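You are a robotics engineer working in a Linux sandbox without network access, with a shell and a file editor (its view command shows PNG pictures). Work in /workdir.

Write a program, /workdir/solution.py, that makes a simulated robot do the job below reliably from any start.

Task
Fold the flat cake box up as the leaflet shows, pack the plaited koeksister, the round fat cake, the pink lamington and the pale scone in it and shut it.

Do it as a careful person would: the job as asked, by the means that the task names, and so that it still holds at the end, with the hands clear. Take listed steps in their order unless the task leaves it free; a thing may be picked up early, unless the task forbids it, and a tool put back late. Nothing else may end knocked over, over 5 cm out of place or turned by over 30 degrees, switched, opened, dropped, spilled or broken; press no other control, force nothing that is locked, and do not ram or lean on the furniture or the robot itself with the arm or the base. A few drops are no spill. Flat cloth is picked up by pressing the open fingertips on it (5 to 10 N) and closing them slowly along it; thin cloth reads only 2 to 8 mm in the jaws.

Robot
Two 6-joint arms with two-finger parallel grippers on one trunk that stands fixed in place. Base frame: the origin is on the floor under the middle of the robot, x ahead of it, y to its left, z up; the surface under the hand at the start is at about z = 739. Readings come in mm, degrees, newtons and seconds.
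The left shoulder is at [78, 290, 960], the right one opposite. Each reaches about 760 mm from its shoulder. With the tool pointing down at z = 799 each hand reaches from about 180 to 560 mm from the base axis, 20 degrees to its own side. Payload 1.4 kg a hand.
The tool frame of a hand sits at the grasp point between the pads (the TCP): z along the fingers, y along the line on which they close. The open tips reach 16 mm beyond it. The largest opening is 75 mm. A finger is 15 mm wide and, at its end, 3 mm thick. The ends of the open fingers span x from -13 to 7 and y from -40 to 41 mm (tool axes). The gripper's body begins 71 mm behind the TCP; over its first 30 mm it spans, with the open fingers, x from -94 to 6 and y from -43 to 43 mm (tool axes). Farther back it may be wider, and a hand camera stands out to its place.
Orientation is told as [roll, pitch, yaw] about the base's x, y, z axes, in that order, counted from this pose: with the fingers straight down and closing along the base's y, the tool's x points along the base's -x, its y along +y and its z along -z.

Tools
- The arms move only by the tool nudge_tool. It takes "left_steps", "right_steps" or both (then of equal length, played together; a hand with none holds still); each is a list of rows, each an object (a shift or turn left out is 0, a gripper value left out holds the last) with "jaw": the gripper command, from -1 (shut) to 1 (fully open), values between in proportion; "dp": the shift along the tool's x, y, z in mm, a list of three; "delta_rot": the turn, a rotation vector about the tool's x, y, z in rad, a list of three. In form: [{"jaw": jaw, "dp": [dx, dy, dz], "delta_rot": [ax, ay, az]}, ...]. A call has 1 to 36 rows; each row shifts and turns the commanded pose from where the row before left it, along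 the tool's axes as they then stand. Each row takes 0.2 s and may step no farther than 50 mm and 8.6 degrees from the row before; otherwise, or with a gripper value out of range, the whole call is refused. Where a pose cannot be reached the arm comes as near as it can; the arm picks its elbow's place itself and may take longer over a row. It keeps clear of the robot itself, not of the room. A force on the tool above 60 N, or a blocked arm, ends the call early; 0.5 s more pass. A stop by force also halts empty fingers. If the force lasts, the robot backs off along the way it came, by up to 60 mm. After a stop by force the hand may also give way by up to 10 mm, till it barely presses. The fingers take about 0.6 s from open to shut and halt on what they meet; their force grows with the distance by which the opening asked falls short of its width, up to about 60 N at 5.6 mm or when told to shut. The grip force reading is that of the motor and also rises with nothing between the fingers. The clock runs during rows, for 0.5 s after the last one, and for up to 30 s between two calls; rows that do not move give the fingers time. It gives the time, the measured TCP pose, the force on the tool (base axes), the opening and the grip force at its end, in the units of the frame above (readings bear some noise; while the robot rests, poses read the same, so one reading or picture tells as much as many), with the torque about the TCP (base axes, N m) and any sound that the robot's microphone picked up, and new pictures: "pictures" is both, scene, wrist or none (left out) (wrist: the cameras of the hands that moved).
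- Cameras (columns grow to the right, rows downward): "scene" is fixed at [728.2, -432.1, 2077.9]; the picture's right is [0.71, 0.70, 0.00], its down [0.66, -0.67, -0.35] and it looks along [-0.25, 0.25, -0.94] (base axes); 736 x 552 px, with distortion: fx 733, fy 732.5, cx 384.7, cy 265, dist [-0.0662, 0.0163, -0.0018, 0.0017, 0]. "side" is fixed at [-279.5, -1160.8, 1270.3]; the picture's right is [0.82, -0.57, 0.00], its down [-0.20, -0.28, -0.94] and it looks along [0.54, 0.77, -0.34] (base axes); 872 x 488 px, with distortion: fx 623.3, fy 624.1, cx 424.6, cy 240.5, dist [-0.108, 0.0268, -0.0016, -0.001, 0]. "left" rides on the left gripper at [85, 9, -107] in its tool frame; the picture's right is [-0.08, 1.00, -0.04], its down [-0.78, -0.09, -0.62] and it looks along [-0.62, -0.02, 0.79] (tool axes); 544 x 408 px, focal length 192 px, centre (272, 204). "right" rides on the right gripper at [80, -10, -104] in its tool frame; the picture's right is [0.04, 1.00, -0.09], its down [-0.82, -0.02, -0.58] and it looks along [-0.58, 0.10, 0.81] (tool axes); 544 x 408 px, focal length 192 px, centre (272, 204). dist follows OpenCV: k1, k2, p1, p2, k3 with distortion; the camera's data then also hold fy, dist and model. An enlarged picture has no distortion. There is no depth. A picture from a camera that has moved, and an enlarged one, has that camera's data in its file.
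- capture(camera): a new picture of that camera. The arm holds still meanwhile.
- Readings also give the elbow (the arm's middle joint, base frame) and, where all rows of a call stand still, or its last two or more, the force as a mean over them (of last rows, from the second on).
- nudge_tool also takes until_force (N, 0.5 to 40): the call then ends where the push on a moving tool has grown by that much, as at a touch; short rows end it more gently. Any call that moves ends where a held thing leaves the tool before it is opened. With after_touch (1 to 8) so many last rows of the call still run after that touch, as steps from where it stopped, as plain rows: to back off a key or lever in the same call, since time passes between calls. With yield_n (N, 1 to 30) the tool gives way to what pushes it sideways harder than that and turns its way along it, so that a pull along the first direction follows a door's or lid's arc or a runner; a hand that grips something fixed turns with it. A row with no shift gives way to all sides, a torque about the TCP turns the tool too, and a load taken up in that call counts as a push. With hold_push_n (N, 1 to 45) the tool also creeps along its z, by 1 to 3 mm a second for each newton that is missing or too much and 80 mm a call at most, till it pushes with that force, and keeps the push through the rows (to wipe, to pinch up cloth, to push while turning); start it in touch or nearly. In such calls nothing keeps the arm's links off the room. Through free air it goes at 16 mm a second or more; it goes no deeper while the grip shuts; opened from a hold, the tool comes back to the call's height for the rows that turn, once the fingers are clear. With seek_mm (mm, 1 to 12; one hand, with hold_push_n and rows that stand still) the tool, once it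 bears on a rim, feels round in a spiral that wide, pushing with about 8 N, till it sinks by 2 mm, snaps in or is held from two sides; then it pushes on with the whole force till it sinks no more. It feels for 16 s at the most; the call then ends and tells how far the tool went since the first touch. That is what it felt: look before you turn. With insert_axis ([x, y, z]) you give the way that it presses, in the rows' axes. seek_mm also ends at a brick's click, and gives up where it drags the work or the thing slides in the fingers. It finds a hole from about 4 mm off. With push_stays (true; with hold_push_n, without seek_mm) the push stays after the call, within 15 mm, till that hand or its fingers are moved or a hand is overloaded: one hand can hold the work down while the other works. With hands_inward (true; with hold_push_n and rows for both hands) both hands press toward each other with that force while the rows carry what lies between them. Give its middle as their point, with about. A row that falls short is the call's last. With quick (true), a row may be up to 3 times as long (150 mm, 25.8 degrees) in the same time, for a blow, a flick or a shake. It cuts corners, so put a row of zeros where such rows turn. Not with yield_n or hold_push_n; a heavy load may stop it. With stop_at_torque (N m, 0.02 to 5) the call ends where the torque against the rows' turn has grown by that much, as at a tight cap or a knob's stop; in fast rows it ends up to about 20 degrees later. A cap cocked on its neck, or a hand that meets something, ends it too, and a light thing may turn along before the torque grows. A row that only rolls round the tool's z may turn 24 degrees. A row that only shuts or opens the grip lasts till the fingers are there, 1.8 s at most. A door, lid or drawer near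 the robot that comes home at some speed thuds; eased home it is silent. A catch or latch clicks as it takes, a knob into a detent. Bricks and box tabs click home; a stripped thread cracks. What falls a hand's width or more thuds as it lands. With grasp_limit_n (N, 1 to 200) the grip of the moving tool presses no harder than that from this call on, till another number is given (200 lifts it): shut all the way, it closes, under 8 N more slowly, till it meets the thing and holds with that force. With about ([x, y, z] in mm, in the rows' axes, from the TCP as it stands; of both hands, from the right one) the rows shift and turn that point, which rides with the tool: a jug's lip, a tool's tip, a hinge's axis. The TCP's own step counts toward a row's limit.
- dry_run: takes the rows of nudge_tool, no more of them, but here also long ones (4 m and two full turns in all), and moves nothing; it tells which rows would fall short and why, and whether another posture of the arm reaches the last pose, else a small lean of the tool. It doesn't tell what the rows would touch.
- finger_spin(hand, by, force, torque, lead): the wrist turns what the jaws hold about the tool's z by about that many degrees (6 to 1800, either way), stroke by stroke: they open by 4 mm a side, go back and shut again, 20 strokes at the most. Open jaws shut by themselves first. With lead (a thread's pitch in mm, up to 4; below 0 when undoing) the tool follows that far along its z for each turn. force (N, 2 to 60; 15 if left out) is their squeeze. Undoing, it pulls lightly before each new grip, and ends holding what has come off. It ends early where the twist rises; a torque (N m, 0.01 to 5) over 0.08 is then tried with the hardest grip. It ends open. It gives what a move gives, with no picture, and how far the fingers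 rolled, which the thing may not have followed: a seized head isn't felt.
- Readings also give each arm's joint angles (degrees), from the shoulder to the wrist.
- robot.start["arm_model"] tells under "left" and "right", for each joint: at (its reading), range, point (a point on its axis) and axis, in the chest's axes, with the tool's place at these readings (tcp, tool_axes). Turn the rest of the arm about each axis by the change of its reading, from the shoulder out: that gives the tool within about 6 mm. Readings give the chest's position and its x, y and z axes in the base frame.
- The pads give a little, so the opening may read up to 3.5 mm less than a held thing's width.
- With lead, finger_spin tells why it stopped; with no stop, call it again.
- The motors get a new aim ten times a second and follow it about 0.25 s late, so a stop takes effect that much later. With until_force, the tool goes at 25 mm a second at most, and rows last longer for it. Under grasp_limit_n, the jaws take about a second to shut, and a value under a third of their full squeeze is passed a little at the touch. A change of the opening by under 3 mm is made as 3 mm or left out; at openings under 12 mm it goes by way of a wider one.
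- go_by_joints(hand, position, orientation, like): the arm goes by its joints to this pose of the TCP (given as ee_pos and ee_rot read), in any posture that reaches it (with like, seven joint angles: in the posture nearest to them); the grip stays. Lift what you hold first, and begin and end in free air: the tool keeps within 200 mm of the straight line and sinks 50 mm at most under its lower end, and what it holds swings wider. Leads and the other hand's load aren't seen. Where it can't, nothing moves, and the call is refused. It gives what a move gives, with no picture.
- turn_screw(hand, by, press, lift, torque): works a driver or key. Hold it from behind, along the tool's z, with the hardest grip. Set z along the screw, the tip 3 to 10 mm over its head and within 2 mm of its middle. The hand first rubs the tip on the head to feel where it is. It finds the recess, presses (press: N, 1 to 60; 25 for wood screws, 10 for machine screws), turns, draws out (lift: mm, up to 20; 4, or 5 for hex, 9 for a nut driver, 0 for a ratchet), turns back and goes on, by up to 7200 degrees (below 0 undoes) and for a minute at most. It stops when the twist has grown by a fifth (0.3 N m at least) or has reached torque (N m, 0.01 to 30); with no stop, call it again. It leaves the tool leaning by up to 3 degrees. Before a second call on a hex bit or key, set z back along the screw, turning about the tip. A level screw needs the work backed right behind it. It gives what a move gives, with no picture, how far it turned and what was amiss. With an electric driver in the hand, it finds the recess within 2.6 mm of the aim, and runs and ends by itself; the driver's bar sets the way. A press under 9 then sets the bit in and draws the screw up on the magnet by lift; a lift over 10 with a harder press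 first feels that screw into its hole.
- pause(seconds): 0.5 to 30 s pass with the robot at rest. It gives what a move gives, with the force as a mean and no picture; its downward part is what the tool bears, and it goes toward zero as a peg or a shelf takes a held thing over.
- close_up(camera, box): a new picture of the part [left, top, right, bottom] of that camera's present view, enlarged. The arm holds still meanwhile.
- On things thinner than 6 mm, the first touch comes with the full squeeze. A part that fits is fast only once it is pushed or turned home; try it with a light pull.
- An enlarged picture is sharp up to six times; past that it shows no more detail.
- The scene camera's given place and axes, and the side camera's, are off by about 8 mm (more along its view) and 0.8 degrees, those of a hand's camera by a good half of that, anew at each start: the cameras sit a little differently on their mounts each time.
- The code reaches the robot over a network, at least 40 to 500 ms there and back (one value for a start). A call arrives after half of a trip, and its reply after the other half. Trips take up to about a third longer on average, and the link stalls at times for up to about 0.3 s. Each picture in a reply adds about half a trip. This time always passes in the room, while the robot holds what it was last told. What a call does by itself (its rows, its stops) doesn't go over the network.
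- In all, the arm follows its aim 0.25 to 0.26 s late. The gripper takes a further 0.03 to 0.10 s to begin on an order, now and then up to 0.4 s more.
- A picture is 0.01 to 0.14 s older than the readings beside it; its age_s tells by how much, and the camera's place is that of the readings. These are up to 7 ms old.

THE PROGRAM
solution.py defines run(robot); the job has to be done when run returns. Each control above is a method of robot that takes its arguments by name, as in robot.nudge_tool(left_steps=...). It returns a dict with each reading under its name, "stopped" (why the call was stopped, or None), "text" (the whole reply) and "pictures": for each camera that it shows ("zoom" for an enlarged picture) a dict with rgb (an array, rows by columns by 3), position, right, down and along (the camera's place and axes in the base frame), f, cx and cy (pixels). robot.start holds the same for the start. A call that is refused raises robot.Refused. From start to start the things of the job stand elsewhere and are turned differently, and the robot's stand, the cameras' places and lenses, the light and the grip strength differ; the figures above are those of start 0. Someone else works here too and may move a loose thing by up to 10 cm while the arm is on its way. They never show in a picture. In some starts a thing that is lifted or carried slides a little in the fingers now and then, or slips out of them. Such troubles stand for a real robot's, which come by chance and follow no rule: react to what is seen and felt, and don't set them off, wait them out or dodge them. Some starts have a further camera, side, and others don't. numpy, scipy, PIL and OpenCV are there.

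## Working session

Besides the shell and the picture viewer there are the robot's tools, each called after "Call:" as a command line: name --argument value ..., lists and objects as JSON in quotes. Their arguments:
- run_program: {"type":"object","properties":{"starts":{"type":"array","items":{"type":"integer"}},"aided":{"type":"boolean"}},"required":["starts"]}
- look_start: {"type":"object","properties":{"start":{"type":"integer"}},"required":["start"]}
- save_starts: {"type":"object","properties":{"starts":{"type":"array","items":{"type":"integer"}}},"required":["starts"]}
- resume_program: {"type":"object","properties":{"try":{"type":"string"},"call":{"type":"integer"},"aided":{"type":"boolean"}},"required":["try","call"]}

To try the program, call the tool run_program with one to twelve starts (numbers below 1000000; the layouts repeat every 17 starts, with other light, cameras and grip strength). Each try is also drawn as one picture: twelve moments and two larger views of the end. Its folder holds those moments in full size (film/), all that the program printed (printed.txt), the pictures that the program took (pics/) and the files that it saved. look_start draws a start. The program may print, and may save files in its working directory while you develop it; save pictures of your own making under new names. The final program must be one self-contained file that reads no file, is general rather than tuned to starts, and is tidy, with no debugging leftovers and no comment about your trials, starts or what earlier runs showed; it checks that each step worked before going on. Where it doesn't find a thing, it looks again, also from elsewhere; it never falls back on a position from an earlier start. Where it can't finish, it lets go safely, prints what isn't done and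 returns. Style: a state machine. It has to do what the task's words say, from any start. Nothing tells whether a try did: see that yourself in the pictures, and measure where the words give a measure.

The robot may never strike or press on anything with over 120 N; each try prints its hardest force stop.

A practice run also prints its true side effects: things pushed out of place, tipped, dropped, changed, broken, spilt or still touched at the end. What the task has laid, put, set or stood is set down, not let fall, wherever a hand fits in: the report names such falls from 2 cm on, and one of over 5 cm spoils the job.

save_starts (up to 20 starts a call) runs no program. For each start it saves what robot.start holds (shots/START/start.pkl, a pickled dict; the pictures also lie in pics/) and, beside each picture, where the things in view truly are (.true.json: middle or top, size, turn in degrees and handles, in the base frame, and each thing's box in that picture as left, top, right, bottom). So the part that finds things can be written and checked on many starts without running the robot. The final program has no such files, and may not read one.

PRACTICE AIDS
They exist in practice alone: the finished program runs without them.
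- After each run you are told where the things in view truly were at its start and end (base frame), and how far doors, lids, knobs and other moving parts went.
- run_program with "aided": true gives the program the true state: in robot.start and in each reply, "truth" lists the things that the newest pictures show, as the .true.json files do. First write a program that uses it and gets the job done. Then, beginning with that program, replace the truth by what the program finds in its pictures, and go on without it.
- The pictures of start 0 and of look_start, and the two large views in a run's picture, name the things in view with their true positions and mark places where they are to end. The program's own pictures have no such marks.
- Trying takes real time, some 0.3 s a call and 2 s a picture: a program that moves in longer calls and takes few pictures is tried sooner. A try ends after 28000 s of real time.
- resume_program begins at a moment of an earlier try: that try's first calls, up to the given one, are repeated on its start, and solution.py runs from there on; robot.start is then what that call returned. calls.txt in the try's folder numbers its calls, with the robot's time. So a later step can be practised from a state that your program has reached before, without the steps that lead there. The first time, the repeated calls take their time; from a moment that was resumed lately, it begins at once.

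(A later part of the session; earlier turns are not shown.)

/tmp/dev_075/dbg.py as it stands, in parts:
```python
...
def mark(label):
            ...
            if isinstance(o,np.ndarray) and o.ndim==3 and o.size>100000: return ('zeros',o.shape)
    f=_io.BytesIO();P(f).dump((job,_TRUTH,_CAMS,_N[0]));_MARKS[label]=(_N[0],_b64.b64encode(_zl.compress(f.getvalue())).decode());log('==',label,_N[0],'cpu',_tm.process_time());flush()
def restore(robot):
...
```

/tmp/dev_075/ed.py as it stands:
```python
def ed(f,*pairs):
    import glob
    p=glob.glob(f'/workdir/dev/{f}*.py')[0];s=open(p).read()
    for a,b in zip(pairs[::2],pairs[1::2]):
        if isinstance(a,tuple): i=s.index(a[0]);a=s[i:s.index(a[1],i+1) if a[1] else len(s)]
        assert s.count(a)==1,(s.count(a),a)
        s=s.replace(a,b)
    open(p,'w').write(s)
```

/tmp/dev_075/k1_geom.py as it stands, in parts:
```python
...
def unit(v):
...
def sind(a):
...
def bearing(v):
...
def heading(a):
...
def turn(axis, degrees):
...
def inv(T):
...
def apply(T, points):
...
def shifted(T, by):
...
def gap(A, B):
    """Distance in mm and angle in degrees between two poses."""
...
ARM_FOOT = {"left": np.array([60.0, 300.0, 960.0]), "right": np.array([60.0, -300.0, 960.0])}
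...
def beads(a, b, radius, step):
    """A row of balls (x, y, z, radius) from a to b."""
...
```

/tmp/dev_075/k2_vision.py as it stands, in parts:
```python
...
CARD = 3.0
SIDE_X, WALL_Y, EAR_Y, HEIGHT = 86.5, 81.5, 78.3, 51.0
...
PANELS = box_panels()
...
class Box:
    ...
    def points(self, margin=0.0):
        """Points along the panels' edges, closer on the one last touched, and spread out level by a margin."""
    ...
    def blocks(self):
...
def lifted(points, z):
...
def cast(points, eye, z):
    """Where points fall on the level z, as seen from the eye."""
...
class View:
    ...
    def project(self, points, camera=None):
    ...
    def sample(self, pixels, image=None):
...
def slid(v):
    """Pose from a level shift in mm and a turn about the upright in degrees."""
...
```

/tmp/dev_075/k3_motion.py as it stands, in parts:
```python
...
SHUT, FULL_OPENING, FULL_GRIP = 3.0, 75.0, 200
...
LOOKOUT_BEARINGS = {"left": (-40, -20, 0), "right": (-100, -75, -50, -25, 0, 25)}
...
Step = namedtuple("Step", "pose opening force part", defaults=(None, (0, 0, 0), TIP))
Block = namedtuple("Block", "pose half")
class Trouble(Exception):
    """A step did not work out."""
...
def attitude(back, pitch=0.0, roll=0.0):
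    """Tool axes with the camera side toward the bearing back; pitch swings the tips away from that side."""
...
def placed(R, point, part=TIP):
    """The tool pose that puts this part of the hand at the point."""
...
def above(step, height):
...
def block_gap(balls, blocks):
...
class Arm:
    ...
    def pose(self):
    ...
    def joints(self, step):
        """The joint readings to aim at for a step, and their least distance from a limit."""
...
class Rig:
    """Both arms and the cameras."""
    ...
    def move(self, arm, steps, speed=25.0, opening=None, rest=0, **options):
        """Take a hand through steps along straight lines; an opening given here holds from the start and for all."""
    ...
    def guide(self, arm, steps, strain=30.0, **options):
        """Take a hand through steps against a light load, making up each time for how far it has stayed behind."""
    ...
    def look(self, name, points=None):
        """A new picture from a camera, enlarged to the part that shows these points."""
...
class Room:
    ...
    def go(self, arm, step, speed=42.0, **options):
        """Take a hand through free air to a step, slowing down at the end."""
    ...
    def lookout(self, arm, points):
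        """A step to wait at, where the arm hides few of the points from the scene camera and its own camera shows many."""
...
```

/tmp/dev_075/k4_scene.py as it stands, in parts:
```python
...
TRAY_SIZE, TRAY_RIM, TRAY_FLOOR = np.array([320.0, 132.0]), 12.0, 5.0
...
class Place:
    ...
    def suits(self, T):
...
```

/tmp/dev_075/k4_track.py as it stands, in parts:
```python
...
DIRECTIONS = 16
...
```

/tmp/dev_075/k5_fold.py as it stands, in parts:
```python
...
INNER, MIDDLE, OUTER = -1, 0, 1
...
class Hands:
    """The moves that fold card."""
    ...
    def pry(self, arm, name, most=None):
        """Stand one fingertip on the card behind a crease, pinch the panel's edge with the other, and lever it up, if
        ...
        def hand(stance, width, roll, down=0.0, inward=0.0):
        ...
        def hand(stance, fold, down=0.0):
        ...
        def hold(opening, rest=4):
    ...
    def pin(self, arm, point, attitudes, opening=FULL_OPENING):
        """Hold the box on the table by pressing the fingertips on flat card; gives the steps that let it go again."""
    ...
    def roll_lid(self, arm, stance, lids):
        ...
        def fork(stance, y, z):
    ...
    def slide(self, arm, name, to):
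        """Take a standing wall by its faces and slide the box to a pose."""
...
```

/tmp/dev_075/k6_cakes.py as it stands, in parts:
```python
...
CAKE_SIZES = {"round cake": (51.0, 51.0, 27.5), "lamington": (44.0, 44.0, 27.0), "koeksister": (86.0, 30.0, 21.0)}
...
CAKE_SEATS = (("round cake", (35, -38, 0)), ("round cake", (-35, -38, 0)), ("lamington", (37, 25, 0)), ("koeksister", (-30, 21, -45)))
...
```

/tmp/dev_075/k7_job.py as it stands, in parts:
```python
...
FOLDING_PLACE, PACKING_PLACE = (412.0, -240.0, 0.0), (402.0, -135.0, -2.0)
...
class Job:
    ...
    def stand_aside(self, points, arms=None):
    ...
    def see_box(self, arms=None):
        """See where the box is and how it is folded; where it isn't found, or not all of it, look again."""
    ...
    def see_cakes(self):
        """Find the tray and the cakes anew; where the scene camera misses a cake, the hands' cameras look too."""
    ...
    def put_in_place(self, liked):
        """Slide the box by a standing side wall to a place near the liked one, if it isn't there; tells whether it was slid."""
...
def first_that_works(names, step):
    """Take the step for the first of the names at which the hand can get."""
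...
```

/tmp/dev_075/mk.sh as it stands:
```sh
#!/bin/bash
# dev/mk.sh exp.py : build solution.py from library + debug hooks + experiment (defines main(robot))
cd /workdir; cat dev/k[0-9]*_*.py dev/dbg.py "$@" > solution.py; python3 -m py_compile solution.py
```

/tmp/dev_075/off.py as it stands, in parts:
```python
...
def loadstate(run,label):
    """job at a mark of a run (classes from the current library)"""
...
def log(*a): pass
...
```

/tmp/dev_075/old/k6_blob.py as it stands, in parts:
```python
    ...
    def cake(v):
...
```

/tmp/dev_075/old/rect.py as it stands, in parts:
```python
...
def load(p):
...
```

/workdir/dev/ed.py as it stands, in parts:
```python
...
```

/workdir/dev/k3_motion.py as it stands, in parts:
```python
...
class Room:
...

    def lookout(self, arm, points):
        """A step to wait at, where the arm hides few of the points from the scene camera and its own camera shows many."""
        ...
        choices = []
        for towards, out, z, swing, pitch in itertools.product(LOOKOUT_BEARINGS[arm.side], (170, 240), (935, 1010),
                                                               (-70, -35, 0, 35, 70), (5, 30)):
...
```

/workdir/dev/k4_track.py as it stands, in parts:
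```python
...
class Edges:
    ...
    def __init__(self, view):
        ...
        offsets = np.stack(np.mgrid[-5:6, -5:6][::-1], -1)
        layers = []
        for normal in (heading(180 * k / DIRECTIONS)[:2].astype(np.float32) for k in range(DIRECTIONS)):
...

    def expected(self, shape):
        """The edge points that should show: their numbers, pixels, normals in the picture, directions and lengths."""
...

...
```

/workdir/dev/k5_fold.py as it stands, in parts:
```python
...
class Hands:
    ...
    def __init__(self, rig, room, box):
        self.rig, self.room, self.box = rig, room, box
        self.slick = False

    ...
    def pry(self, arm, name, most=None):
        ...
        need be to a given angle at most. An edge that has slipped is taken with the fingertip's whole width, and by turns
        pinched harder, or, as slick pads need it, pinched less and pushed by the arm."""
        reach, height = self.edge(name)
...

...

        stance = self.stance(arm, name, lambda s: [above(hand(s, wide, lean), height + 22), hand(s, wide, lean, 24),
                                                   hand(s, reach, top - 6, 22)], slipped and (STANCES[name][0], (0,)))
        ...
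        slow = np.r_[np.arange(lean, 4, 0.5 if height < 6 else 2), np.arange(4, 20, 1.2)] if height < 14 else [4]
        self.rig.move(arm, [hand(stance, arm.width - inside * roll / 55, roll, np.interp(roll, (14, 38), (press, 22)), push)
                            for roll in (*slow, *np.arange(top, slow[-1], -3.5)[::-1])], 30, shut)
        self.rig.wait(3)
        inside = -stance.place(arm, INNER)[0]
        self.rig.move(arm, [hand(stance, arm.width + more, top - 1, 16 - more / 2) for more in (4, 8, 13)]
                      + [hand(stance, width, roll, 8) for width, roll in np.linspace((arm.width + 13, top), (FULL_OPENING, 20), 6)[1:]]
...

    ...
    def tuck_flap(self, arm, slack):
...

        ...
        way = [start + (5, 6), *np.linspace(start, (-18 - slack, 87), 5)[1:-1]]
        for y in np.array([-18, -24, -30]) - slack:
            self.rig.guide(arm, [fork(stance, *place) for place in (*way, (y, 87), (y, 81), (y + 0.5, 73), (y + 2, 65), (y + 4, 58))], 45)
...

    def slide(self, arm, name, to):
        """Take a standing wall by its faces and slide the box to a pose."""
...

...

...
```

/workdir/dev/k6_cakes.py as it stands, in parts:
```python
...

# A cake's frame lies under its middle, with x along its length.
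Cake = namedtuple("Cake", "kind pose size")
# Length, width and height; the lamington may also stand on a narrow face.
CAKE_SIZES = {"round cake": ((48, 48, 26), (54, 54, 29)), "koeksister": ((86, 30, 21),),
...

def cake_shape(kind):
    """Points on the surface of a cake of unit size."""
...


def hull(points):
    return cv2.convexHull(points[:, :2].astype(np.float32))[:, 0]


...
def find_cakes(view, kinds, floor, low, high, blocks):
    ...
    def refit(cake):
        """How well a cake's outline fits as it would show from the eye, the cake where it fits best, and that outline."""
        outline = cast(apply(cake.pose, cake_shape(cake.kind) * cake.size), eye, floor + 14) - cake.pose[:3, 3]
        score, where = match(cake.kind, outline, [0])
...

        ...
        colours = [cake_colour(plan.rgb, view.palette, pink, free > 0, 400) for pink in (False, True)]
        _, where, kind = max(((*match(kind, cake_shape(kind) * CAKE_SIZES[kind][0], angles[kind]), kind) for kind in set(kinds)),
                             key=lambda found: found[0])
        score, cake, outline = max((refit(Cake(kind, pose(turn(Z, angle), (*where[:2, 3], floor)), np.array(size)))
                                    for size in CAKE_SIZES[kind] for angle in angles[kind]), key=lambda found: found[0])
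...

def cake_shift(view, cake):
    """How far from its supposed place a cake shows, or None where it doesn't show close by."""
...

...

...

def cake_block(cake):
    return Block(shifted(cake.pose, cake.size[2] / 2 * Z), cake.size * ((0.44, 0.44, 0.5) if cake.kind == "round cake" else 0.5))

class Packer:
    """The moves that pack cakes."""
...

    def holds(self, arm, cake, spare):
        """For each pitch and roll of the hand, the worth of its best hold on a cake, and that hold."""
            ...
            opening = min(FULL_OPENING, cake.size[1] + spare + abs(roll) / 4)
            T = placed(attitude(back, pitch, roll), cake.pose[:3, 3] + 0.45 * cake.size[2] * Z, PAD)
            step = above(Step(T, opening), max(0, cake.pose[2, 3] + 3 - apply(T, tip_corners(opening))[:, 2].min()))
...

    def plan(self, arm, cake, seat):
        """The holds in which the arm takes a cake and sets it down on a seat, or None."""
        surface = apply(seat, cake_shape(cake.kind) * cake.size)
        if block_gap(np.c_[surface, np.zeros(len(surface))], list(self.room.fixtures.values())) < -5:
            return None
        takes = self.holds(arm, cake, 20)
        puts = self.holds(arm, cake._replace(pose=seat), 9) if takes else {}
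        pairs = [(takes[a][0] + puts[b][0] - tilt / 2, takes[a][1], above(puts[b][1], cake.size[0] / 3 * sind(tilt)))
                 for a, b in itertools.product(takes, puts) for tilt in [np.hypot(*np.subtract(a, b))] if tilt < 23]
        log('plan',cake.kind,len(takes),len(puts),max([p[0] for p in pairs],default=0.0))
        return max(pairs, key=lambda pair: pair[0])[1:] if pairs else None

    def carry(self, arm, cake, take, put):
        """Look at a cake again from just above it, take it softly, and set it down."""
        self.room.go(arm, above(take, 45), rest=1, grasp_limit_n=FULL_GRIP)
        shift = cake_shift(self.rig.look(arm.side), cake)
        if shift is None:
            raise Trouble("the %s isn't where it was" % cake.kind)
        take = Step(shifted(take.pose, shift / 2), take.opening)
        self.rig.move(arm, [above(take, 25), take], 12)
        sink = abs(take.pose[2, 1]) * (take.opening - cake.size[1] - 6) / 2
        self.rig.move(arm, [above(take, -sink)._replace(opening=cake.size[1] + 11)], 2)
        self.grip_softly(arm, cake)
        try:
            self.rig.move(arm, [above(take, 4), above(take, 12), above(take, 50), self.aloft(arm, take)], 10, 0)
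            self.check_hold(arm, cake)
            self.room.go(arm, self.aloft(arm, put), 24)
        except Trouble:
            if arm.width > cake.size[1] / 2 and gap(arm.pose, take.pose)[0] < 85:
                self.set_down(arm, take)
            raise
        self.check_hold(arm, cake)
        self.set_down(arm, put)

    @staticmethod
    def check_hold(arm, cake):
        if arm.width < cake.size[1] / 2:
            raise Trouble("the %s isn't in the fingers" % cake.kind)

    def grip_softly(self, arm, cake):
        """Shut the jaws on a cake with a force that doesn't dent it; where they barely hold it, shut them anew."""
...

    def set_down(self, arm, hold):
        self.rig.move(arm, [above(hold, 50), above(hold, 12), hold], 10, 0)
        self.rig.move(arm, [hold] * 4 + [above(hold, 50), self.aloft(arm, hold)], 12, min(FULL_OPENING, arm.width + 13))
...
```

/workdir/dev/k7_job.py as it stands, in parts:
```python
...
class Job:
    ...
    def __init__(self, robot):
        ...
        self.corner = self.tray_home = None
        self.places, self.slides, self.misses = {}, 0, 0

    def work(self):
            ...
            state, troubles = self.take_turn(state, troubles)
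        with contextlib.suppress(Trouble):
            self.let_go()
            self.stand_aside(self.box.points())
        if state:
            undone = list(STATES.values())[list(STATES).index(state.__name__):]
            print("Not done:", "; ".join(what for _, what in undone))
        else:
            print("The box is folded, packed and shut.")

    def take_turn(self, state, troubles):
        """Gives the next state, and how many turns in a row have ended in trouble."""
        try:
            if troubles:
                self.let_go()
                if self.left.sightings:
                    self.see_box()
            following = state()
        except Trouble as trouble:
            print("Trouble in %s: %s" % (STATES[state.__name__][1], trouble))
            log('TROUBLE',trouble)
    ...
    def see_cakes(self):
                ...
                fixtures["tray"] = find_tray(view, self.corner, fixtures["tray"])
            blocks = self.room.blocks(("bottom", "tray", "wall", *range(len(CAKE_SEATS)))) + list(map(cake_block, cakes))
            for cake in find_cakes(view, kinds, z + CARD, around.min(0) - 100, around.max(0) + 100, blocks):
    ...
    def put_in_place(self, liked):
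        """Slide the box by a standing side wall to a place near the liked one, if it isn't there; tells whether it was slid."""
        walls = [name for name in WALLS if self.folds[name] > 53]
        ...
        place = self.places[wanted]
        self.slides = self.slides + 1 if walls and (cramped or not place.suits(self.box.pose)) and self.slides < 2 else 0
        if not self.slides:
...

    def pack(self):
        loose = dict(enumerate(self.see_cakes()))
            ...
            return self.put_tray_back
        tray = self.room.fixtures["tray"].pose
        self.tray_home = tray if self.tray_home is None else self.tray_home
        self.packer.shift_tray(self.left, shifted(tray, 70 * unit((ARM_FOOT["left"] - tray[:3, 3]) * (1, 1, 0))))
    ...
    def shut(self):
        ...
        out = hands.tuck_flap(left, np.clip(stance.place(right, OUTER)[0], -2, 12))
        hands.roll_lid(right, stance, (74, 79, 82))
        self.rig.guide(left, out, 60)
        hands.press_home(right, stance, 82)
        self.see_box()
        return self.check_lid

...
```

```bash
cd /workdir && python3 - <<'E'
exec(open('dev/ed.py').read())
ed('k4_t',('        layers = []','    def expected'),'''        self.strength = np.empty((DIRECTIONS, *card.shape), np.float32)
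        for k in range(DIRECTIONS):
            normal = heading(180 * k / DIRECTIONS)[:2].astype(np.float32)
            stroke = np.exp(-2 * (offsets @ normal) ** 2 - (offsets ** 2).sum(-1) / 24)
            across = cv2.filter2D(slopes[0] * normal[0] + slopes[1] * normal[1], -1, stroke / stroke.sum())
            self.strength[k] = cv2.magnitude(*cv2.split(across))
        self.strength *= near_card / np.float32(3.5 * np.median(self.strength[0]) + 0.2)
        self.nearby = np.array([cv2.GaussianBlur(cv2.dilate(layer ** 2 / (1 + layer ** 2), np.ones((3, 3))), (0, 0), 1.0).astype(np.float16)
                                for layer in self.strength])

''')
ed('k5','self.slick = False','self.slick, self.restraint = False, Counter()',
'''pinched harder, or, as slick pads need it, pinched less and pushed by the arm."""''','''pinched harder, or, as slick pads need it, pinched less and pushed by the arm. Where the box slid along, the arm
        holds back more the next time."""''',
'''        self.rig.move(arm, [hand(stance, arm.width - inside * roll / 55, roll, np.interp(roll, (14, 38), (press, 22)), push)
''','''        self.rig.move(arm, [hand(stance, arm.width - inside * roll / 55, roll, np.interp(roll, (14, 38), (press, 22)), inward(roll))
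''',
'''        inside = -stance.place(arm, INNER)[0]
        self.rig.move(arm, [hand(stance, arm.width + more, top - 1,''','''        slid_by = -stance.place(arm, INNER)[0] - inside
        self.restraint[name] = np.clip(self.restraint[name] + (slid_by - 12) / 10, 0, 7)
        inside += slid_by
        top += min(0, arm.joints(hand(stance, arm.width, top))[1])
        self.rig.move(arm, [hand(stance, arm.width + more, top - 1,''',
'''        stance = self.stance(arm, name, lambda s: [above(hand(s, wide, lean), height + 22),''','''        def inward(roll):
            return push - np.interp(roll, (12, 38), (0, self.restraint[name] + 2 * name.startswith("near")))

        stance = self.stance(arm, name, lambda s: [above(hand(s, wide, lean), height + 22),''',
('        for y in np.array([-18, -24, -30])','    def slide('),'''        with contextlib.suppress(Trouble):
            for y in np.array([-18, -24, -30]) - slack:
                self.rig.guide(arm, [fork(stance, *place) for place in (*way, (y, 87), (y, 81), (y + 0.5, 73), (y + 2, 65), (y + 4, 58))], 45)
                if stance.place(arm, OUTER)[1] < 64.5:
                    return [fork(stance, *place) for place in ((y + 9, 58), (-3, 58), (5, 60), (35, 75))]
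                way = [(y + 2, 75), (y, 87)]
        self.rig.move(arm, [fork(stance, *place) for place in (stance.place(arm, OUTER) + (5, 12), start + (5, 6), start + (35, 35))], 10)
        raise Trouble("the flap doesn't go in")

    def drag(self, arm, to):
        """Press the fingertips on the bottom of a box with no standing wall, and draw it toward a pose."""
        by = (to - self.box.pose)[:3, 3]
        by *= min(1, 90 / np.linalg.norm(by))
        touch = self.pin(arm, (-25, 0), itertools.product((180, 210, 150), (30, 20, 40)))[0]
        self.rig.move(arm, [Step(shifted(touch.pose, by), force=5 * unit(by) - 14 * Z)], 8, rest=2)
        self.rig.move(arm, [Step(arm.pose), above(Step(arm.pose), 50)], 15)
        self.box.pose = shifted(self.box.pose, 0.7 * by)

''')
ed('k3','''    def lookout(self, arm, points):''','''    def lookout(self, arm, points, bearings=None):''','itertools.product(LOOKOUT_BEARINGS[arm.side], (170, 240), (935, 1010),','itertools.product(bearings or LOOKOUT_BEARINGS[arm.side], (170, 240), (935, 1010),')
ed('k6','''# A cake's frame lies under its middle, with x along its length.
Cake = namedtuple("Cake", "kind pose size")
''','',
('def cake_shape(kind):','def hull('),'''class Cake(namedtuple("Cake", "kind pose size")):
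    """A cake's frame lies under its middle, with x along its length."""

    @property
    def width(self):
        """What it may measure between the jaws."""
        return self.size[0] - 1 if self.kind == "lamington" else max(self.size[1], 51 * (self.kind == "round cake"))

    @property
    def standing(self):
        return self.size[2] > self.size[1]

    def surface(self):
        around = np.array([heading(angle)[:2] for angle in range(0, 360, 15)])
        squareness, rings = {"round cake": (2, ((0, 0.85), (0.3, 1), (0.6, 0.95), (0.85, 0.7), (1, 0.3))),
                             "lamington": (9, ((0, 1), (0.9, 1), (1, 0.9))),
                             "koeksister": (2.6, ((0, 0.7), (0.5, 1), (1, 0.7)))}[self.kind]
        around = around / np.linalg.norm(around, squareness, axis=1, keepdims=True) / 2
        return apply(self.pose, np.concatenate([lifted(around * width, z) for z, width in rings]) * self.size)

    def block(self):
        return Block(shifted(self.pose, self.size[2] / 2 * Z), np.multiply(self.size, (0.44, 0.44, 0.5) if self.kind == "round cake" else 0.5))


''',
'cast(apply(cake.pose, cake_shape(cake.kind) * cake.size), eye','cast(cake.surface(), eye',
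'cake_shape(kind) * CAKE_SIZES[kind][0], angles[kind]), kind) for kind in set(kinds)),\n                             key','Cake(kind, pose(), CAKE_SIZES[kind][0]).surface(), angles[kind]), kind)\n                              for kind in set(kinds)), key',
'np.array(size)))','size))',
('def cake_shift(','class Packer'),'''def cake_shift(view, cake, blocks):
    """How far from its supposed place a cake shows, as far as the blocks don't hide it, or None where it isn't close by."""
    surface = cake.surface()
    rim = surface[cv2.convexHull(view.project(surface).astype(np.float32), returnPoints=False).ravel()]
    rim = np.concatenate([np.linspace(a, b, int(np.linalg.norm(a - b) / 3) + 1, False) for a, b in zip(rim, np.roll(rim, 1, 0))])
    middle = rim.mean(0)
    near = cv2.fillPoly(np.zeros(view.rgb.shape[:2], np.uint8), [view.project(1.5 * rim - middle / 2).astype(np.int32)], 1) > 0
    colour = cake_colour(cv2.GaussianBlur(view.rgb, (0, 0), 1.0), view.palette, cake.kind == "lamington", near, near.sum() // 7)
    shown = np.array([block_gap(beads(view.pose[:3, 3], point, 0, 3)[:-4], blocks) > 4 for point in rim])
    if shown.mean() < 0.5:
        return np.zeros(3)

    def contrast(shift):
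        inner, outer = (view.project(middle + shift + np.multiply.outer(scales, rim[shown] - middle))
                        for scales in ((0.6, 0.8, 0.92), (1.08, 1.2)))
        return view.sample(inner, colour).mean() - view.sample(outer, colour).mean()

    best = max((np.array([x, y, 0.0]) for x, y in itertools.product(range(-18, 19, 2), repeat=2)), key=contrast)
    log('  shift',best,contrast(best)*10)
    return best if contrast(best) > 0.3 and np.linalg.norm(best) < 15 else None


''',
('    def holds(self','            T = placed(attitude(back, pitch, roll), cake.pose'),'''    def holds(self, arm, cake, spare, pitches=(5, 15, 25, 34)):
        """For each pitch and roll of the hand, the worth of its best hold on a cake, and that hold."""
        along, home = bearing(cake.pose[:, 0]), bearing(ARM_FOOT[arm.side] - cake.pose[:3, 3])
        backs = {"round cake": home + np.arange(-60, 61, 20), "koeksister": along + np.array([0, 180]),
                 "lamington": along + np.arange(90, 450, 180 if cake.standing else 90)}[cake.kind]
        best = {}
        rolls = (-22, -11, 0, 11, 22) if cake.kind == "lamington" else (-12, -6, 0, 6, 12)
        for pitch, roll, back in itertools.product(pitches, rolls, backs):
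            opening = min(FULL_OPENING, cake.width + spare + abs(roll) / 4)
''',
('    def plan(self','    def grip_softly'),'''    def plan(self, arm, cake, seat):
        """The holds in which the arm takes a cake and sets it down on a seat, or None. A standing cake is tipped over on the way."""
        surface = cake._replace(pose=seat).surface()
        if block_gap(np.c_[surface, np.full(len(surface), 25 * cake.standing)], self.room.blocks(("tray", *PANELS))) < -5:
            return None
        takes = self.holds(arm, cake, 20)
        puts = takes and self.holds(arm, cake._replace(pose=seat), *((20, (-28, -16)) if cake.standing else (9,)))
        pairs = [(takes[a][0] + puts[b][0] - tilt / 2, takes[a][1], above(puts[b][1], cake.size[0] / 3 * sind(tilt) + 3 * cake.standing))
                 for a, b in itertools.product(takes, puts)
                 for tilt in [np.hypot(*np.subtract(a, b) - (65 * cake.standing, 0))] if tilt < 23]
        log('plan',cake.kind,len(takes),len(puts),max([p[0] for p in pairs],default=0.0))
        return max(pairs, key=lambda pair: pair[0])[1:] if pairs else None

    def carry(self, arm, cake, take, put):
        """Look at a cake again from just above it, take it softly, and set it down; if that fails, put it back."""
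        self.room.go(arm, above(take, 45), rest=1, grasp_limit_n=FULL_GRIP)
        shift = cake_shift(self.rig.look(arm.side), cake, self.room.blocks(("tray", "bottom")))
        if shift is None:
            raise Trouble("the %s isn't where it was" % cake.kind)
        take = Step(shifted(take.pose, 0.6 * shift), take.opening)
        self.rig.move(arm, [above(take, 25), take], 12)
        sink = abs(take.pose[2, 1]) * (take.opening - cake.width - 6) / 2
        self.rig.move(arm, [above(take, -sink)._replace(opening=cake.width + 11)], 2)
        self.grip_softly(arm, cake)
        try:
            self.rig.move(arm, [above(take, 4), above(take, 12), above(take, 50), self.aloft(arm, take)], 10, 0)
            self.bring(arm, cake, put)
        except Trouble:
            if not arm.opening:
                self.check_hold(arm, cake)
                self.rig.move(arm, [self.aloft(arm, min(take, put, key=lambda hold: gap(arm.pose, hold.pose)[0]))], 10)
                self.bring(arm, cake, take)
            raise

    @staticmethod
    def check_hold(arm, cake):
        if arm.width < cake.width / 2:
            raise Trouble("the %s isn't in the fingers" % cake.kind)

''',
('    def set_down(self','        self.rig.move(arm, [above(hold, 50), above(hold, 12)'),'''    def bring(self, arm, cake, hold):
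        """Take a lifted cake to a place, and set it down there."""
        self.check_hold(arm, cake)
        self.room.go(arm, self.aloft(arm, hold), 24)
        self.check_hold(arm, cake)
''')
ed('k7','list(map(cake_block, cakes))','[cake.block() for cake in cakes]','cake_block(cake)','cake.block()',
('        self.slides = self.slides + 1 if','        self.see_box()'),'''        self.slides = self.slides + 1 if (cramped or walls and not place.suits(self.box.pose)) and self.slides < 2 else 0
        if not self.slides:
            return False
        log('place',place.pose[:3,3],bearing(place.pose[:,0]))
        if walls:
            first_that_works(walls + ["front"] * bool(self.folds["lid"] > 25), lambda name: self.hands.slide(self.right, name, place.pose))
        else:
            self.hands.drag(self.right, place.pose)
''','Slide the box by a standing side wall to a place near the liked one, if it isn\'t there; tells whether it was slid.','Slide the box to a place near the liked one, if it has a wall to be held by or is hard to get at; tells whether it was slid.',
'''        hands.roll_lid(right, stance, (74, 79, 82))
        self.rig.guide(left, out, 60)
''','''        try:
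            hands.roll_lid(right, stance, (74, 79, 82))
        finally:
            self.rig.guide(left, out, 60)
''',
('    def pack(self):','        tray = self.room.fixtures["tray"].pose\n        self.tray_home'),'''    def is_seated(self, cake, seat):
        """Whether a cake lies on a seat; unless several were already put right, also out of the way of the wings and the flap."""
        x, y, _ = apply(inv(self.box.pose), cake.surface()).T
        return gap(cake.pose, seat)[0] < 20 and not cake.standing and (np.abs(x).max() < 73 and y.max() < 65 or self.carried > 6)

    def pack(self):
        loose = dict(enumerate(self.see_cakes()))
        tray, seats = self.room.fixtures["tray"].pose, []
        for kind, place in CAKE_SEATS:
            seat = self.box.pose @ shifted(slid(place), CARD * Z)
            on_it = [k for k, cake in loose.items() if cake.kind == kind and self.is_seated(cake, seat)]
            if on_it:
                del loose[on_it[0]]
            else:
                seats.append((kind, seat))
        strays = [k for k, cake in loose.items() if (np.abs(apply(inv(self.box.pose), cake.pose[:3, 3])) < EAR_Y).all()]
        moves = [(k, seat) for (kind, seat), k in itertools.product(seats, loose) if loose[k].kind == kind and not loose[k].standing]
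        moves += [(k, seat) for k in loose if loose[k].standing for seat in tray_seats(tray, self.box.pose[2, 3])]
        if moves:
            self.room.go(self.right, self.room.lookout(self.right, self.box.points(), LOOKOUT_BEARINGS["right"][:3]))
        for arm, (k, seat) in itertools.product((self.left, self.right), sorted(moves, key=lambda move: move[0] not in strays)):
            block = self.room.fixtures.pop(k)
            holds = self.packer.plan(arm, loose[k], seat)
            if holds:
                self.carried += 1
                self.packer.carry(arm, loose[k], *holds)
                self.see_box()
                return self.pack
            self.room.fixtures[k] = block
        if len(strays) == len(loose):
            return self.put_tray_back
''','''        tray = self.room.fixtures["tray"].pose
        self.tray_home = tray if''','''        self.tray_home = tray if''',
'self.places, self.slides, self.misses = {}, 0, 0','self.places, self.slides, self.misses, self.carried = {}, 0, 0, 0')
ed('k6','''class Packer:''','''def tray_seats(tray, z):
    """Places along the tray on which the left hand may lay a cake, the nearest first."""
    ways = sorted((apply(tray, along * X) - ARM_FOOT["left"] for along in range(-100, 101, 40)), key=np.linalg.norm)
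    return [pose(turn(Z, bearing(way) + 90), (*(ARM_FOOT["left"] + way)[:2], z + TRAY_FLOOR)) for way in ways]


class Packer:''')
E
grep -n "TRAY_SIZE\|TRAY_FLOOR =" dev/k4_scene.py | head -4; grep -n "cake_shape\|cake_block\|redness(\|set_down" dev/k*.py; sed -n '/^class Place/,/^def /p' dev/k4_scene.py; cat dev/dry.py | head -30; cat dev/res.py
```

```text
6:TRAY_SIZE, TRAY_RIM, TRAY_FLOOR = np.array([320.0, 132.0]), 12.0, 5.0
37:    size = 2 * before.half[:2] - 8 if before else TRAY_SIZE
class Place:
    """A pose for the box near the one that the arms like: clear of the fixtures, and well on the table.

    A fingertip that closes on the point pried must not have to climb the table's edge."""

    LEEWAY = np.array([14.0, 45.0, 5.0])

    def __init__(self, box, fixtures, corner, liked, pried):
        self.fixtures, self.corner, self.liked, self.pried = fixtures, corner, liked, pried
        self.rim = apply(inv(box.pose), box.points())
        self.pose = min((shifted(slid(liked + self.LEEWAY * off), box.pose[2, 3] * Z)
                         for off in itertools.product(np.linspace(-2.8, 2.8, 15), repeat=3)), key=self.cost)

    def cost(self, T):
        balls = np.c_[apply(T, self.rim), np.zeros(len(self.rim))]
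        inset = apply(inv(self.corner) @ T, [(-SIDE_X, 70, 0), (-SIDE_X, -250, 0), (*self.pried, 0)])[:, 0]
        lacks = np.array([30 - block_gap(balls, [self.fixtures["tray"]]), 50 - block_gap(balls, [self.fixtures["leaflet"]]),
                          22 - inset[:2].min(), 14 - abs(inset[2] - 4)])
        off = (np.r_[T[:2, 3], bearing(T[:, 0])] - self.liked) / self.LEEWAY
        return off @ off + (np.maximum(lacks, 0) ** 2).sum() / 50

    def suits(self, T):
        return self.cost(T) < self.cost(self.pose) + 4


# ---------------------------------------------------------------- getting to know an arm by its pictures of the flat blank

def tip_corners(width):
# dry test of the shut moves on a kinematic stand-in
exec(open('/workdir/dev/off.py').read())
class Dummy:
    class Refused(Exception): pass
def call(self,tool,**kw):
    for a in self.arms.values():
        a.q=a.aim.copy();a.reading=forward(a.side,a.q)[0];a.width=a.opening
    return dict(stopped=None,text='')
Rig.call=call
_a=Arm.aim_at;Arm.aim_at=lambda s,st:_a(s,Step(st.pose))
for r,m in (('074:10','put_tray_back'),('074:7','shut3')):
    job=loadstate(r,m);job.hands.slick=False;job.see_box=lambda *a:None;job.put_in_place=lambda *a:False
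    t=time.time();print(job.shut(),time.time()-t)
job=loadstate('074:55555','fold_sides8');job.hands.slick=False;job.hands.pry(job.right,'far side');print(job.hands.slick)
#!/usr/bin/env python3
# dev/res.py RUN:START label [RUN:START label ...] : append the states at these marks to solution.py (chosen by the start's time)
import sys,glob,pickle,os
S={}
for r,l in zip(sys.argv[1::2],sys.argv[2::2]):
    d=sorted(glob.glob('/workdir/runs/'+r.replace(':','_start')+'*'))[0];n,s=pickle.load(open(d+'/marks.pkl','rb'))[l]
    t=[x['t'] for x in pickle.load(open(d+'/rec.pkl','rb')) if x['n']<=n and x['t']][-1];S[t]=(r+' '+l,s);print(os.path.basename(d),n,t)
open('/workdir/solution.py','a').write(f'\n_STATES={S!r}\n')
```

```bash
cd /workdir && python3 - <<'E'
s=open('dev/dry.py').read();s=s[:s.index("for r,m in")]
s+='''def load(r,m):
    job=loadstate(r,m);job.hands.__dict__.update({k:v for k,v in Hands(0,0,0).__dict__.items() if k not in job.hands.__dict__});job.carried=0;job.see_box=lambda *a:None;return job
'''
open('dev/dry.py','w').write(s)
E
cat > /tmp/a.py <<'E'
exec(open('/workdir/dev/dry.py').read())
def log(*a): print(*a)
Rig.look=lambda *a:None;cake_shift=lambda *a:np.zeros(3)
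_c=Packer.carry
def carry(s,arm,cake,take,put): print('carry',arm.side,cake.kind,take.pose[:3,2:].T,put.pose[:3,2:].T);_c(s,arm,cake,take,put)
Packer.carry=carry
for run,place in (('074:10',(43,48,5)),('074:14',(20,30,50)),('074:3',(0,180,20))):
    job=load(run,'pack');B=job.box.pose
    cakes=[Cake(k,B@shifted(slid(p),CARD*Z),CAKE_SIZES[k][0]) for k,p in CAKE_SEATS[:2]]+[Cake('lamington',B@shifted(slid(place),CARD*Z),(41,27,46))]
    job.room.fixtures.pop(3)
    for k,c in enumerate(cakes): job.room.fixtures[k]=c.block()
    job.see_cakes=lambda:cakes;t=time.time();print(job.pack(),time.time()-t)
job=load('074:55555','fold_sides8');job.hands.pry(job.right,'far side');print(job.hands.restraint)
job.box.pose[:2,3]=590,-310;job.misses=1;job.stand_aside(job.box.points());print(job.put_in_place(FOLDING_PLACE),job.box.pose[:3,3])
E
python3 /tmp/a.py
```

```text
plan lamington 6 6 27.78427324073472
carry left lamington [[  0.19  -0.42  -0.89]
 [468.41 -72.65 774.08]] [[ -0.46   0.09  -0.88]
 [386.33 238.81 786.4 ]]Traceback (most recent call last):
  File "/tmp/a.py", line 12, in <module>
    job.see_cakes=lambda:cakes;t=time.time();print(job.pack(),time.time()-t)
                                                   ~~~~~~~~^^
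  File "/workdir/dev/k7_job.py", line 263, in pack
    self.packer.carry(arm, loose[k], *holds)
    ~~~~~~~~~~~~~~~~~^^^^^^^^^^^^^^^^^^^^^^^
  File "/tmp/a.py", line 5, in carry
    def carry(s,arm,cake,take,put): print('carry',arm.side,cake.kind,take.pose[:3,2:].T,put.pose[:3,2:].T);_c(s,arm,cake,take,put)
                                                                                                           ~~^^^^^^^^^^^^^^^^^^^^^
  File "/workdir/dev/k6_cakes.py", line 174, in carry
    self.grip_softly(arm, cake)
    ~~~~~~~~~~~~~~~~^^^^^^^^^^^
  File "/workdir/dev/k6_cakes.py", line 196, in grip_softly
    self.check_hold(arm, cake)
    ~~~~~~~~~~~~~~~^^^^^^^^^^^
  File "/workdir/dev/k6_cakes.py", line 188, in check_hold
    raise Trouble("the %s isn't in the fingers" % cake.kind)
Trouble: the lamington isn't in the fingers
```

```bash
cd /workdir && sed -i 's/a.width=a.opening/a.width=a.opening or 40/' dev/dry.py && python3 /tmp/a.py 2>&1 | tail -32
```

```text
plan lamington 6 6 27.78427324073472
carry left lamington [[  0.19  -0.42  -0.89]
 [468.41 -72.65 774.08]] [[ -0.46   0.09  -0.88]
 [386.33 238.81 786.4 ]]
<bound method Job.pack of <__main__.Job object at 0x7fa1a67e0980>> 0.3550419807434082
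plan lamington 6 0 0.0
plan lamington 6 0 0.0
plan lamington 6 0 0.0
plan lamington 6 0 0.0
plan lamington 6 0 0.0
plan lamington 6 0 0.0
plan lamington 15 0 0.0
plan lamington 15 0 0.0
plan lamington 15 0 0.0
plan lamington 15 0 0.0
plan lamington 15 0 0.0
plan lamington 15 0 0.0
<bound method Job.put_tray_back of <__main__.Job object at 0x7fa1a686b110>> 1.8350045680999756
plan lamington 20 5 47.5
carry left lamington [[  0.16  -0.54  -0.83]
 [427.54  77.07 766.58]] [[ -0.27   0.06  -0.96]
 [392.75 221.9  779.52]]
<bound method Job.pack of <__main__.Job object at 0x7fa1a754b610>> 0.39389538764953613
stance far side 14.0 [86.5  0.   0. ] [-10.   0.   0.]
Counter({'far side': np.float64(0.0)})
place [ 432.84 -239.03  741.75] 3.0000000000000004
stance near side 14.0 [-86.5   0.    0. ] [-9.4   0.   -3.42]
True [ 432.84 -239.03  741.75]
```

```bash
cd /workdir && python3 - <<'E'
exec(open('dev/ed.py').read())
ed('k6','''    return [pose(turn(Z, bearing(way) + 90), (*(ARM_FOOT["left"] + way)[:2], z + TRAY_FLOOR)) for way in ways]''','''    return [pose(turn(Z, bearing(way) + angle), (*(ARM_FOOT["left"] + way)[:2], z + TRAY_FLOOR))
            for way, angle in itertools.product(ways, (90, 20, -20))]''')
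ed('k7','        if len(strays) == len(loose):','        if len(strays) == len(loose) and not (self.tray_home is None and any(cake.standing for cake in loose.values())):')
E
sed -i 's/^job.box.pose\[:2,3\]=590,-310;/job.box.pose[:2,3]=610,-310;job.folds.update(dict.fromkeys(PANELS,0.));/' /tmp/a.py; python3 /tmp/a.py 2>&1 | uniq -c | tail -22
```

```text
      1 plan lamington 6 6 27.78427324073472
      1 carry left lamington [[  0.19  -0.42  -0.89]
      1  [468.41 -72.65 774.08]] [[ -0.46   0.09  -0.88]
      1  [386.33 238.81 786.4 ]]
      1 <bound method Job.pack of <__main__.Job object at 0x7f09810f0980>> 0.3429255485534668
      1 plan lamington 6 0 0.0
      1 plan lamington 6 10 38.70245987250847
      1 carry left lamington [[  0.63  -0.11  -0.77]
      1  [414.48 -85.97 781.71]] [[  0.26   0.51  -0.82]
      1  [466.58 215.56 785.82]]
      1 <bound method Job.pack of <__main__.Job object at 0x7f098117b110>> 0.5289137363433838
      1 plan lamington 20 5 47.5
      1 carry left lamington [[  0.16  -0.54  -0.83]
      1  [427.54  77.07 766.58]] [[ -0.27   0.06  -0.96]
      1  [392.75 221.9  779.52]]
      1 <bound method Job.pack of <__main__.Job object at 0x7f0981e93610>> 0.3849794864654541
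      1 stance far side 14.0 [86.5  0.   0. ] [-10.   0.   0.]
      1 Counter({'far side': np.float64(0.0)})
      1 place [ 432.84 -239.03  741.75] 3.0000000000000004
      1 pin 51.60615451953592
      1 True [ 551.52 -286.57  741.75]
```

```bash
cd /workdir
sed -i "s/log('==',label,_N\[0\],'cpu',_tm.process_time())/log('==',label,_N[0],'cpu',_tm.process_time(),__import__('resource').getrusage(0).ru_maxrss>>10)/" dev/dbg.py; dev/mk.sh dev/x5.py && timeout 400 python3 dev/fake.py 4 | tail -5; grep == /tmp/fake/log.txt | tail -3
```

```text
Not done: sighting the right arm; sighting the left arm; standing the sides up; turning the ears in; locking the front wall; folding the lid's wings; folding the flap and raising the back wall; packing the cakes; putting the tray back; shutting the lid; seating the lid
== learn_right4 108 cpu 8.3 171
== learn_right5 134 cpu 10.0 171
== end 136 cpu 10.3 171
```

Call:
run_program --starts '[102,104,108,106,110,112,105,111,113,115]' --aided true

```text
start 102: the program ran to its end; ended at 1450 s after 625 calls; force stops 0; side effects: none; picture: runs/076_start102/film.png
truly, at the start (base frame, mm): flat cake box middle [359.0, -237.0, 740.0], turned 178.0 degrees; plaited koeksister middle [391.0, 74.0, 753.0], turned -19.0 degrees; flat cake box inside top [359.0, -239.0, 742.0], turned 178.0 degrees; round fat cake middle [437.0, 127.0, 758.0], turned -175.0 degrees; pink lamington middle [520.0, 161.0, 758.0], turned -27.0 degrees; pale scone middle [551.0, 233.0, 756.0], turned 106.0 degrees; flat cake box front wall middle [362.0, -130.0, 740.0], turned to -0.0 degrees (shut 90.0, open 0.0); flat cake box wall top middle [363.0, -101.0, 740.0], turned to -0.0 degrees (shut 90.0, open 0.0); flat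 cake box right front ear middle [250.0, -126.0, 740.0], turned to -0.0 degrees (shut 90.0, open 0.0); flat cake box inner wall middle [364.0, -72.0, 740.0], turned to -0.0 degrees (shut 90.0, open 0.0); flat cake box right side middle [247.0, -234.0, 740.0], turned to 0.0 degrees (shut 90.0, open 0.0); flat cake box left front ear middle [474.0, -133.0, 740.0], turned to -0.0 degrees (shut 90.0, open 0.0); flat cake box left side middle [471.0, -240.0, 740.0], turned to 0.0 degrees (shut 90.0, open 0.0); flat cake box back wall middle [356.0, -344.0, 740.0], turned to -0.0 degrees (shut 90.0, open 0.0); flat cake box right back ear middle [244.0, -340.0, 740.0], turned to 0.0 degrees (shut 90.0, open 0.0); enamel cake tray middle [485.0, 144.0, 745.0], turned -49.0 degrees
truly, at the end (base frame, mm): flat cake box middle [428.0, -142.0, 740.0], turned 180.0 degrees; plaited koeksister middle [400.0, -122.0, 752.0], turned -45.0 degrees; flat cake box inside top [428.0, -144.0, 742.0], turned 180.0 degrees; round fat cake middle [392.0, -178.0, 757.0], turned -147.0 degrees; pink lamington middle [464.0, -117.0, 756.0], turned -180.0 degrees; pale scone middle [464.0, -178.0, 755.0], turned 62.0 degrees; flat cake box right lid wing middle [346.0, -143.0, 772.0], turned to 90.0 degrees (shut 90.0, open 0.0); flat cake box right side middle [341.0, -141.0, 766.0], turned to 89.6 degrees (shut 90.0, open 0.0); flat cake box right back ear middle [369.0, -220.0, 766.0], turned to 90.0 degrees (shut 90.0, open 0.0); flat cake box lid middle [428.0, -147.0, 791.0], turned to 90.2 degrees (shut 90.0, open 0.0); flat cake box back wall middle [427.0, -224.0, 766.0], turned to 90.0 degrees (shut 90.0, open 0.0); flat cake box right front ear middle [371.0, -63.0, 766.0],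 turned to 89.6 degrees (shut 90.0, open 0.0); flat cake box wall top middle [429.0, -63.0, 792.0], turned to 81.6 degrees (shut 90.0, open 0.0); flat cake box lid flap middle [429.0, -71.0, 770.0], turned to 90.0 degrees (shut 90.0, open 0.0); flat cake box inner wall middle [429.0, -67.0, 767.0], turned to 97.6 degrees (shut 90.0, open 0.0); flat cake box front wall middle [429.0, -60.0, 766.0], turned to 89.5 degrees (shut 90.0, open 0.0)
truly, parts that move: flat cake box front wall turns from 90 (shut) to 0 (open) degrees: -0 at the start, -3.4 to 90.8 on the way, 89.5 at the end; flat cake box wall top turns from 90 (shut) to 0 (open) degrees: -0 at the start, -0.6 to 84.8 on the way, 81.6 at the end; flat cake box right front ear turns from 90 (shut) to 0 (open) degrees: -0 at the start, -71.6 to 157.9 on the way, 89.6 at the end; flat cake box inner wall turns from 90 (shut) to 0 (open) degrees: -0 at the start, -0 to 128.7 on the way, 97.6 at the end; flat cake box right side turns from 90 (shut) to 0 (open) degrees: 0 at the start, 0 to 159 on the way, 89.6 at the end; flat cake box left front ear turns from 90 (shut) to 0 (open) degrees: -0 at the start, -76.6 to 152.4 on the way, 89.6 at the end; flat cake box left side turns from 90 (shut) to 0 (open) degrees: 0 at the start, 0 to 160.3 on the way, 89.2 at the end; flat cake box back wall turns from 90 (shut) to 0 (open) degrees: -0 at the start, -0.9 to 90.6 on the way, 90 at the end
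Trouble in folding the lid's wings: the right hand can't get at the near wing
The box is folded, packed and shut.

start 104: the program ran to its end; ended at 2246 s after 786 calls; force stops 0; side effects: cake koeksister broken; picture: runs/076_start104/film.png
truly, at the start (base frame, mm): flat cake box middle [440.0, -336.0, 746.0], turned -160.0 degrees; plaited koeksister middle [653.0, 31.0, 758.0], turned -113.0 degrees; flat cake box inside top [441.0, -338.0, 748.0], turned -160.0 degrees; round fat cake middle [463.0, 109.0, 762.0], turned -59.0 degrees; pink lamington middle [546.0, 112.0, 761.0], turned 124.0 degrees; pale scone middle [577.0, 49.0, 762.0], turned 4.0 degrees; flat cake box inner wall middle [383.0, -182.0, 746.0], turned to -0.0 degrees (shut 90.0, open 0.0); flat cake box right front ear middle [298.0, -274.0, 746.0], turned to -0.0 degrees (shut 90.0, open 0.0); flat cake box wall top middle [393.0, -209.0, 746.0], turned to -0.0 degrees (shut 90.0, open 0.0); flat cake box front wall middle [403.0, -236.0, 746.0], turned to -0.0 degrees (shut 90.0, open 0.0); flat cake box right side middle [335.0, -375.0, 746.0], turned to 0.0 degrees (shut 90.0, open 0.0); flat cake box left front ear middle [508.0, -197.0, 746.0], turned to -0.0 degrees (shut 90.0, open 0.0); flat cake box left side middle [545.0, -298.0, 746.0], turned to 0.0 degrees (shut 90.0, open 0.0); flat cake box right back ear middle [372.0, -475.0, 746.0], turned to 0.0 degrees (shut 90.0, open 0.0); flat cake box back wall middle [477.0, -437.0, 746.0], turned to -0.0 degrees (shut 90.0, open 0.0); flat cake box left back ear middle [582.0, -398.0, 746.0], turned to 0.0 degrees (shut 90.0, open 0.0)
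truly, at the end (base frame, mm): flat cake box middle [428.0, -109.0, 746.0], turned 179.0 degrees; plaited koeksister middle [398.0, -89.0, 757.0], turned 134.0 degrees; flat cake box inside top [428.0, -111.0, 748.0], turned 179.0 degrees; round fat cake middle [392.0, -147.0, 761.0], turned -66.0 degrees; pink lamington middle [465.0, -86.0, 760.0], turned -1.0 degrees; pale scone middle [461.0, -149.0, 761.0], turned 2.0 degrees; flat cake box right back ear middle [369.0, -187.0, 771.0], turned to 89.5 degrees (shut 90.0, open 0.0); flat cake box right lid wing middle [346.0, -112.0, 775.0], turned to 88.9 degrees (shut 90.0, open 0.0); flat cake box right side middle [342.0, -108.0, 772.0], turned to 90.7 degrees (shut 90.0, open 0.0); flat cake box back wall middle [427.0, -192.0, 772.0], turned to 87.6 degrees (shut 90.0, open 0.0); flat cake box right front ear middle [373.0, -30.0, 771.0], turned to 89.6 degrees (shut 90.0, open 0.0); flat cake box lid middle [428.0, -116.0, 794.0], turned to 94.4 degrees (shut 90.0, open 0.0); flat cake box wall top middle [430.0, -31.0, 798.0], turned to 78.9 degrees (shut 90.0, open 0.0); flat cake box front wall middle [430.0, -27.0, 772.0], turned to 89.6 degrees (shut 90.0, open 0.0); flat cake box inner wall middle [430.0, -35.0, 773.0], turned to 100.1 degrees (shut 90.0, open 0.0); flat cake box lid flap middle [429.0, -39.0, 771.0], turned to 85.4 degrees (shut 90.0, open 0.0)
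truly, parts that move: flat cake box inner wall turns from 90 (shut) to 0 (open) degrees: -0 at the start, -0 to 138.7 on the way, 100.1 at the end; flat cake box right front ear turns from 90 (shut) to 0 (open) degrees: -0 at the start, -76.4 to 156.9 on the way, 89.6 at the end; flat cake box wall top turns from 90 (shut) to 0 (open) degrees: -0 at the start, -0.2 to 96.4 on the way, 78.9 at the end; flat cake box front wall turns from 90 (shut) to 0 (open) degrees: -0 at the start, -0.7 to 91.2 on the way, 89.6 at the end; flat cake box right side turns from 90 (shut) to 0 (open) degrees: 0 at the start, 0 to 160.2 on the way, 90.7 at the end; flat cake box left front ear turns from 90 (shut) to 0 (open) degrees: -0 at the start, -74.1 to 157.8 on the way, 89.6 at the end; flat cake box left side turns from 90 (shut) to 0 (open) degrees: 0 at the start, 0 to 159.6 on the way, 90.7 at the end; flat cake box right back ear turns from 90 (shut) to 0 (open) degrees: 0 at the start, -76.3 to 157.3 on the way, 89.5 at the end
The box is folded, packed and shut.

start 108: the program ran to its end; ended at 1822 s after 725 calls; force stops 0; side effects: none; picture: runs/076_start108/film.png
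truly, at the start (base frame, mm): flat cake box middle [411.0, -185.0, 751.0], turned 176.0 degrees; plaited koeksister middle [770.0, 264.0, 763.0], turned -70.0 degrees; flat cake box inside top [411.0, -186.0, 752.0], turned 176.0 degrees; round fat cake middle [636.0, 118.0, 767.0], turned -33.0 degrees; pink lamington middle [656.0, 190.0, 766.0], turned -139.0 degrees; pale scone middle [704.0, 241.0, 766.0], turned 69.0 degrees; flat cake box right front ear middle [307.0, -69.0, 751.0], turned to -0.0 degrees (shut 90.0, open 0.0); flat cake box right side middle [299.0, -176.0, 751.0], turned to -0.0 degrees (shut 90.0, open 0.0); flat cake box front wall middle [419.0, -78.0, 751.0], turned to -0.0 degrees (shut 90.0, open 0.0); flat cake box wall top middle [421.0, -49.0, 751.0], turned to -0.0 degrees (shut 90.0, open 0.0); flat cake box inner wall middle [423.0, -21.0, 751.0], turned to -0.0 degrees (shut 90.0, open 0.0); flat cake box right back ear middle [291.0, -283.0, 751.0], turned to 0.0 degrees (shut 90.0, open 0.0); flat cake box back wall middle [403.0, -292.0, 751.0], turned to -0.0 degrees (shut 90.0, open 0.0); flat cake box left front ear middle [531.0, -86.0, 751.0], turned to -0.0 degrees (shut 90.0, open 0.0); flat cake box left side middle [523.0, -193.0, 751.0], turned to 0.0 degrees (shut 90.0, open 0.0); flat cake box right lid wing middle [294.0, -389.0, 751.0], turned to 0.0 degrees (shut 90.0, open 0.0)
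truly, at the end (base frame, mm): flat cake box middle [418.0, -118.0, 751.0], turned 178.0 degrees; plaited koeksister middle [390.0, -99.0, 762.0], turned -47.0 degrees; flat cake box inside top [418.0, -120.0, 752.0], turned 178.0 degrees; round fat cake middle [452.0, -155.0, 766.0], turned -43.0 degrees; pink lamington middle [455.0, -96.0, 765.0], turned 179.0 degrees; pale scone middle [380.0, -156.0, 765.0], turned 20.0 degrees; flat cake box right back ear middle [356.0, -194.0, 777.0], turned to 89.4 degrees (shut 90.0, open 0.0); flat cake box back wall middle [414.0, -201.0, 777.0], turned to 87.6 degrees (shut 90.0, open 0.0); flat cake box right lid wing middle [339.0, -119.0, 781.0], turned to 99.1 degrees (shut 90.0, open 0.0); flat cake box lid middle [417.0, -125.0, 801.0], turned to 93.3 degrees (shut 90.0, open 0.0); flat cake box right side middle [331.0, -115.0, 777.0], turned to 89.4 degrees (shut 90.0, open 0.0); flat cake box left back ear middle [473.0, -199.0, 777.0], turned to 89.7 degrees (shut 90.0, open 0.0); flat cake box left lid wing middle [499.0, -126.0, 781.0], turned to 90.2 degrees (shut 90.0, open 0.0); flat cake box right front ear middle [364.0, -38.0, 777.0], turned to 89.6 degrees (shut 90.0, open 0.0); flat cake box left side middle [504.0, -122.0, 777.0], turned to 89.4 degrees (shut 90.0, open 0.0); flat cake box wall top middle [421.0, -40.0, 803.0], turned to 80.6 degrees (shut 90.0, open 0.0)
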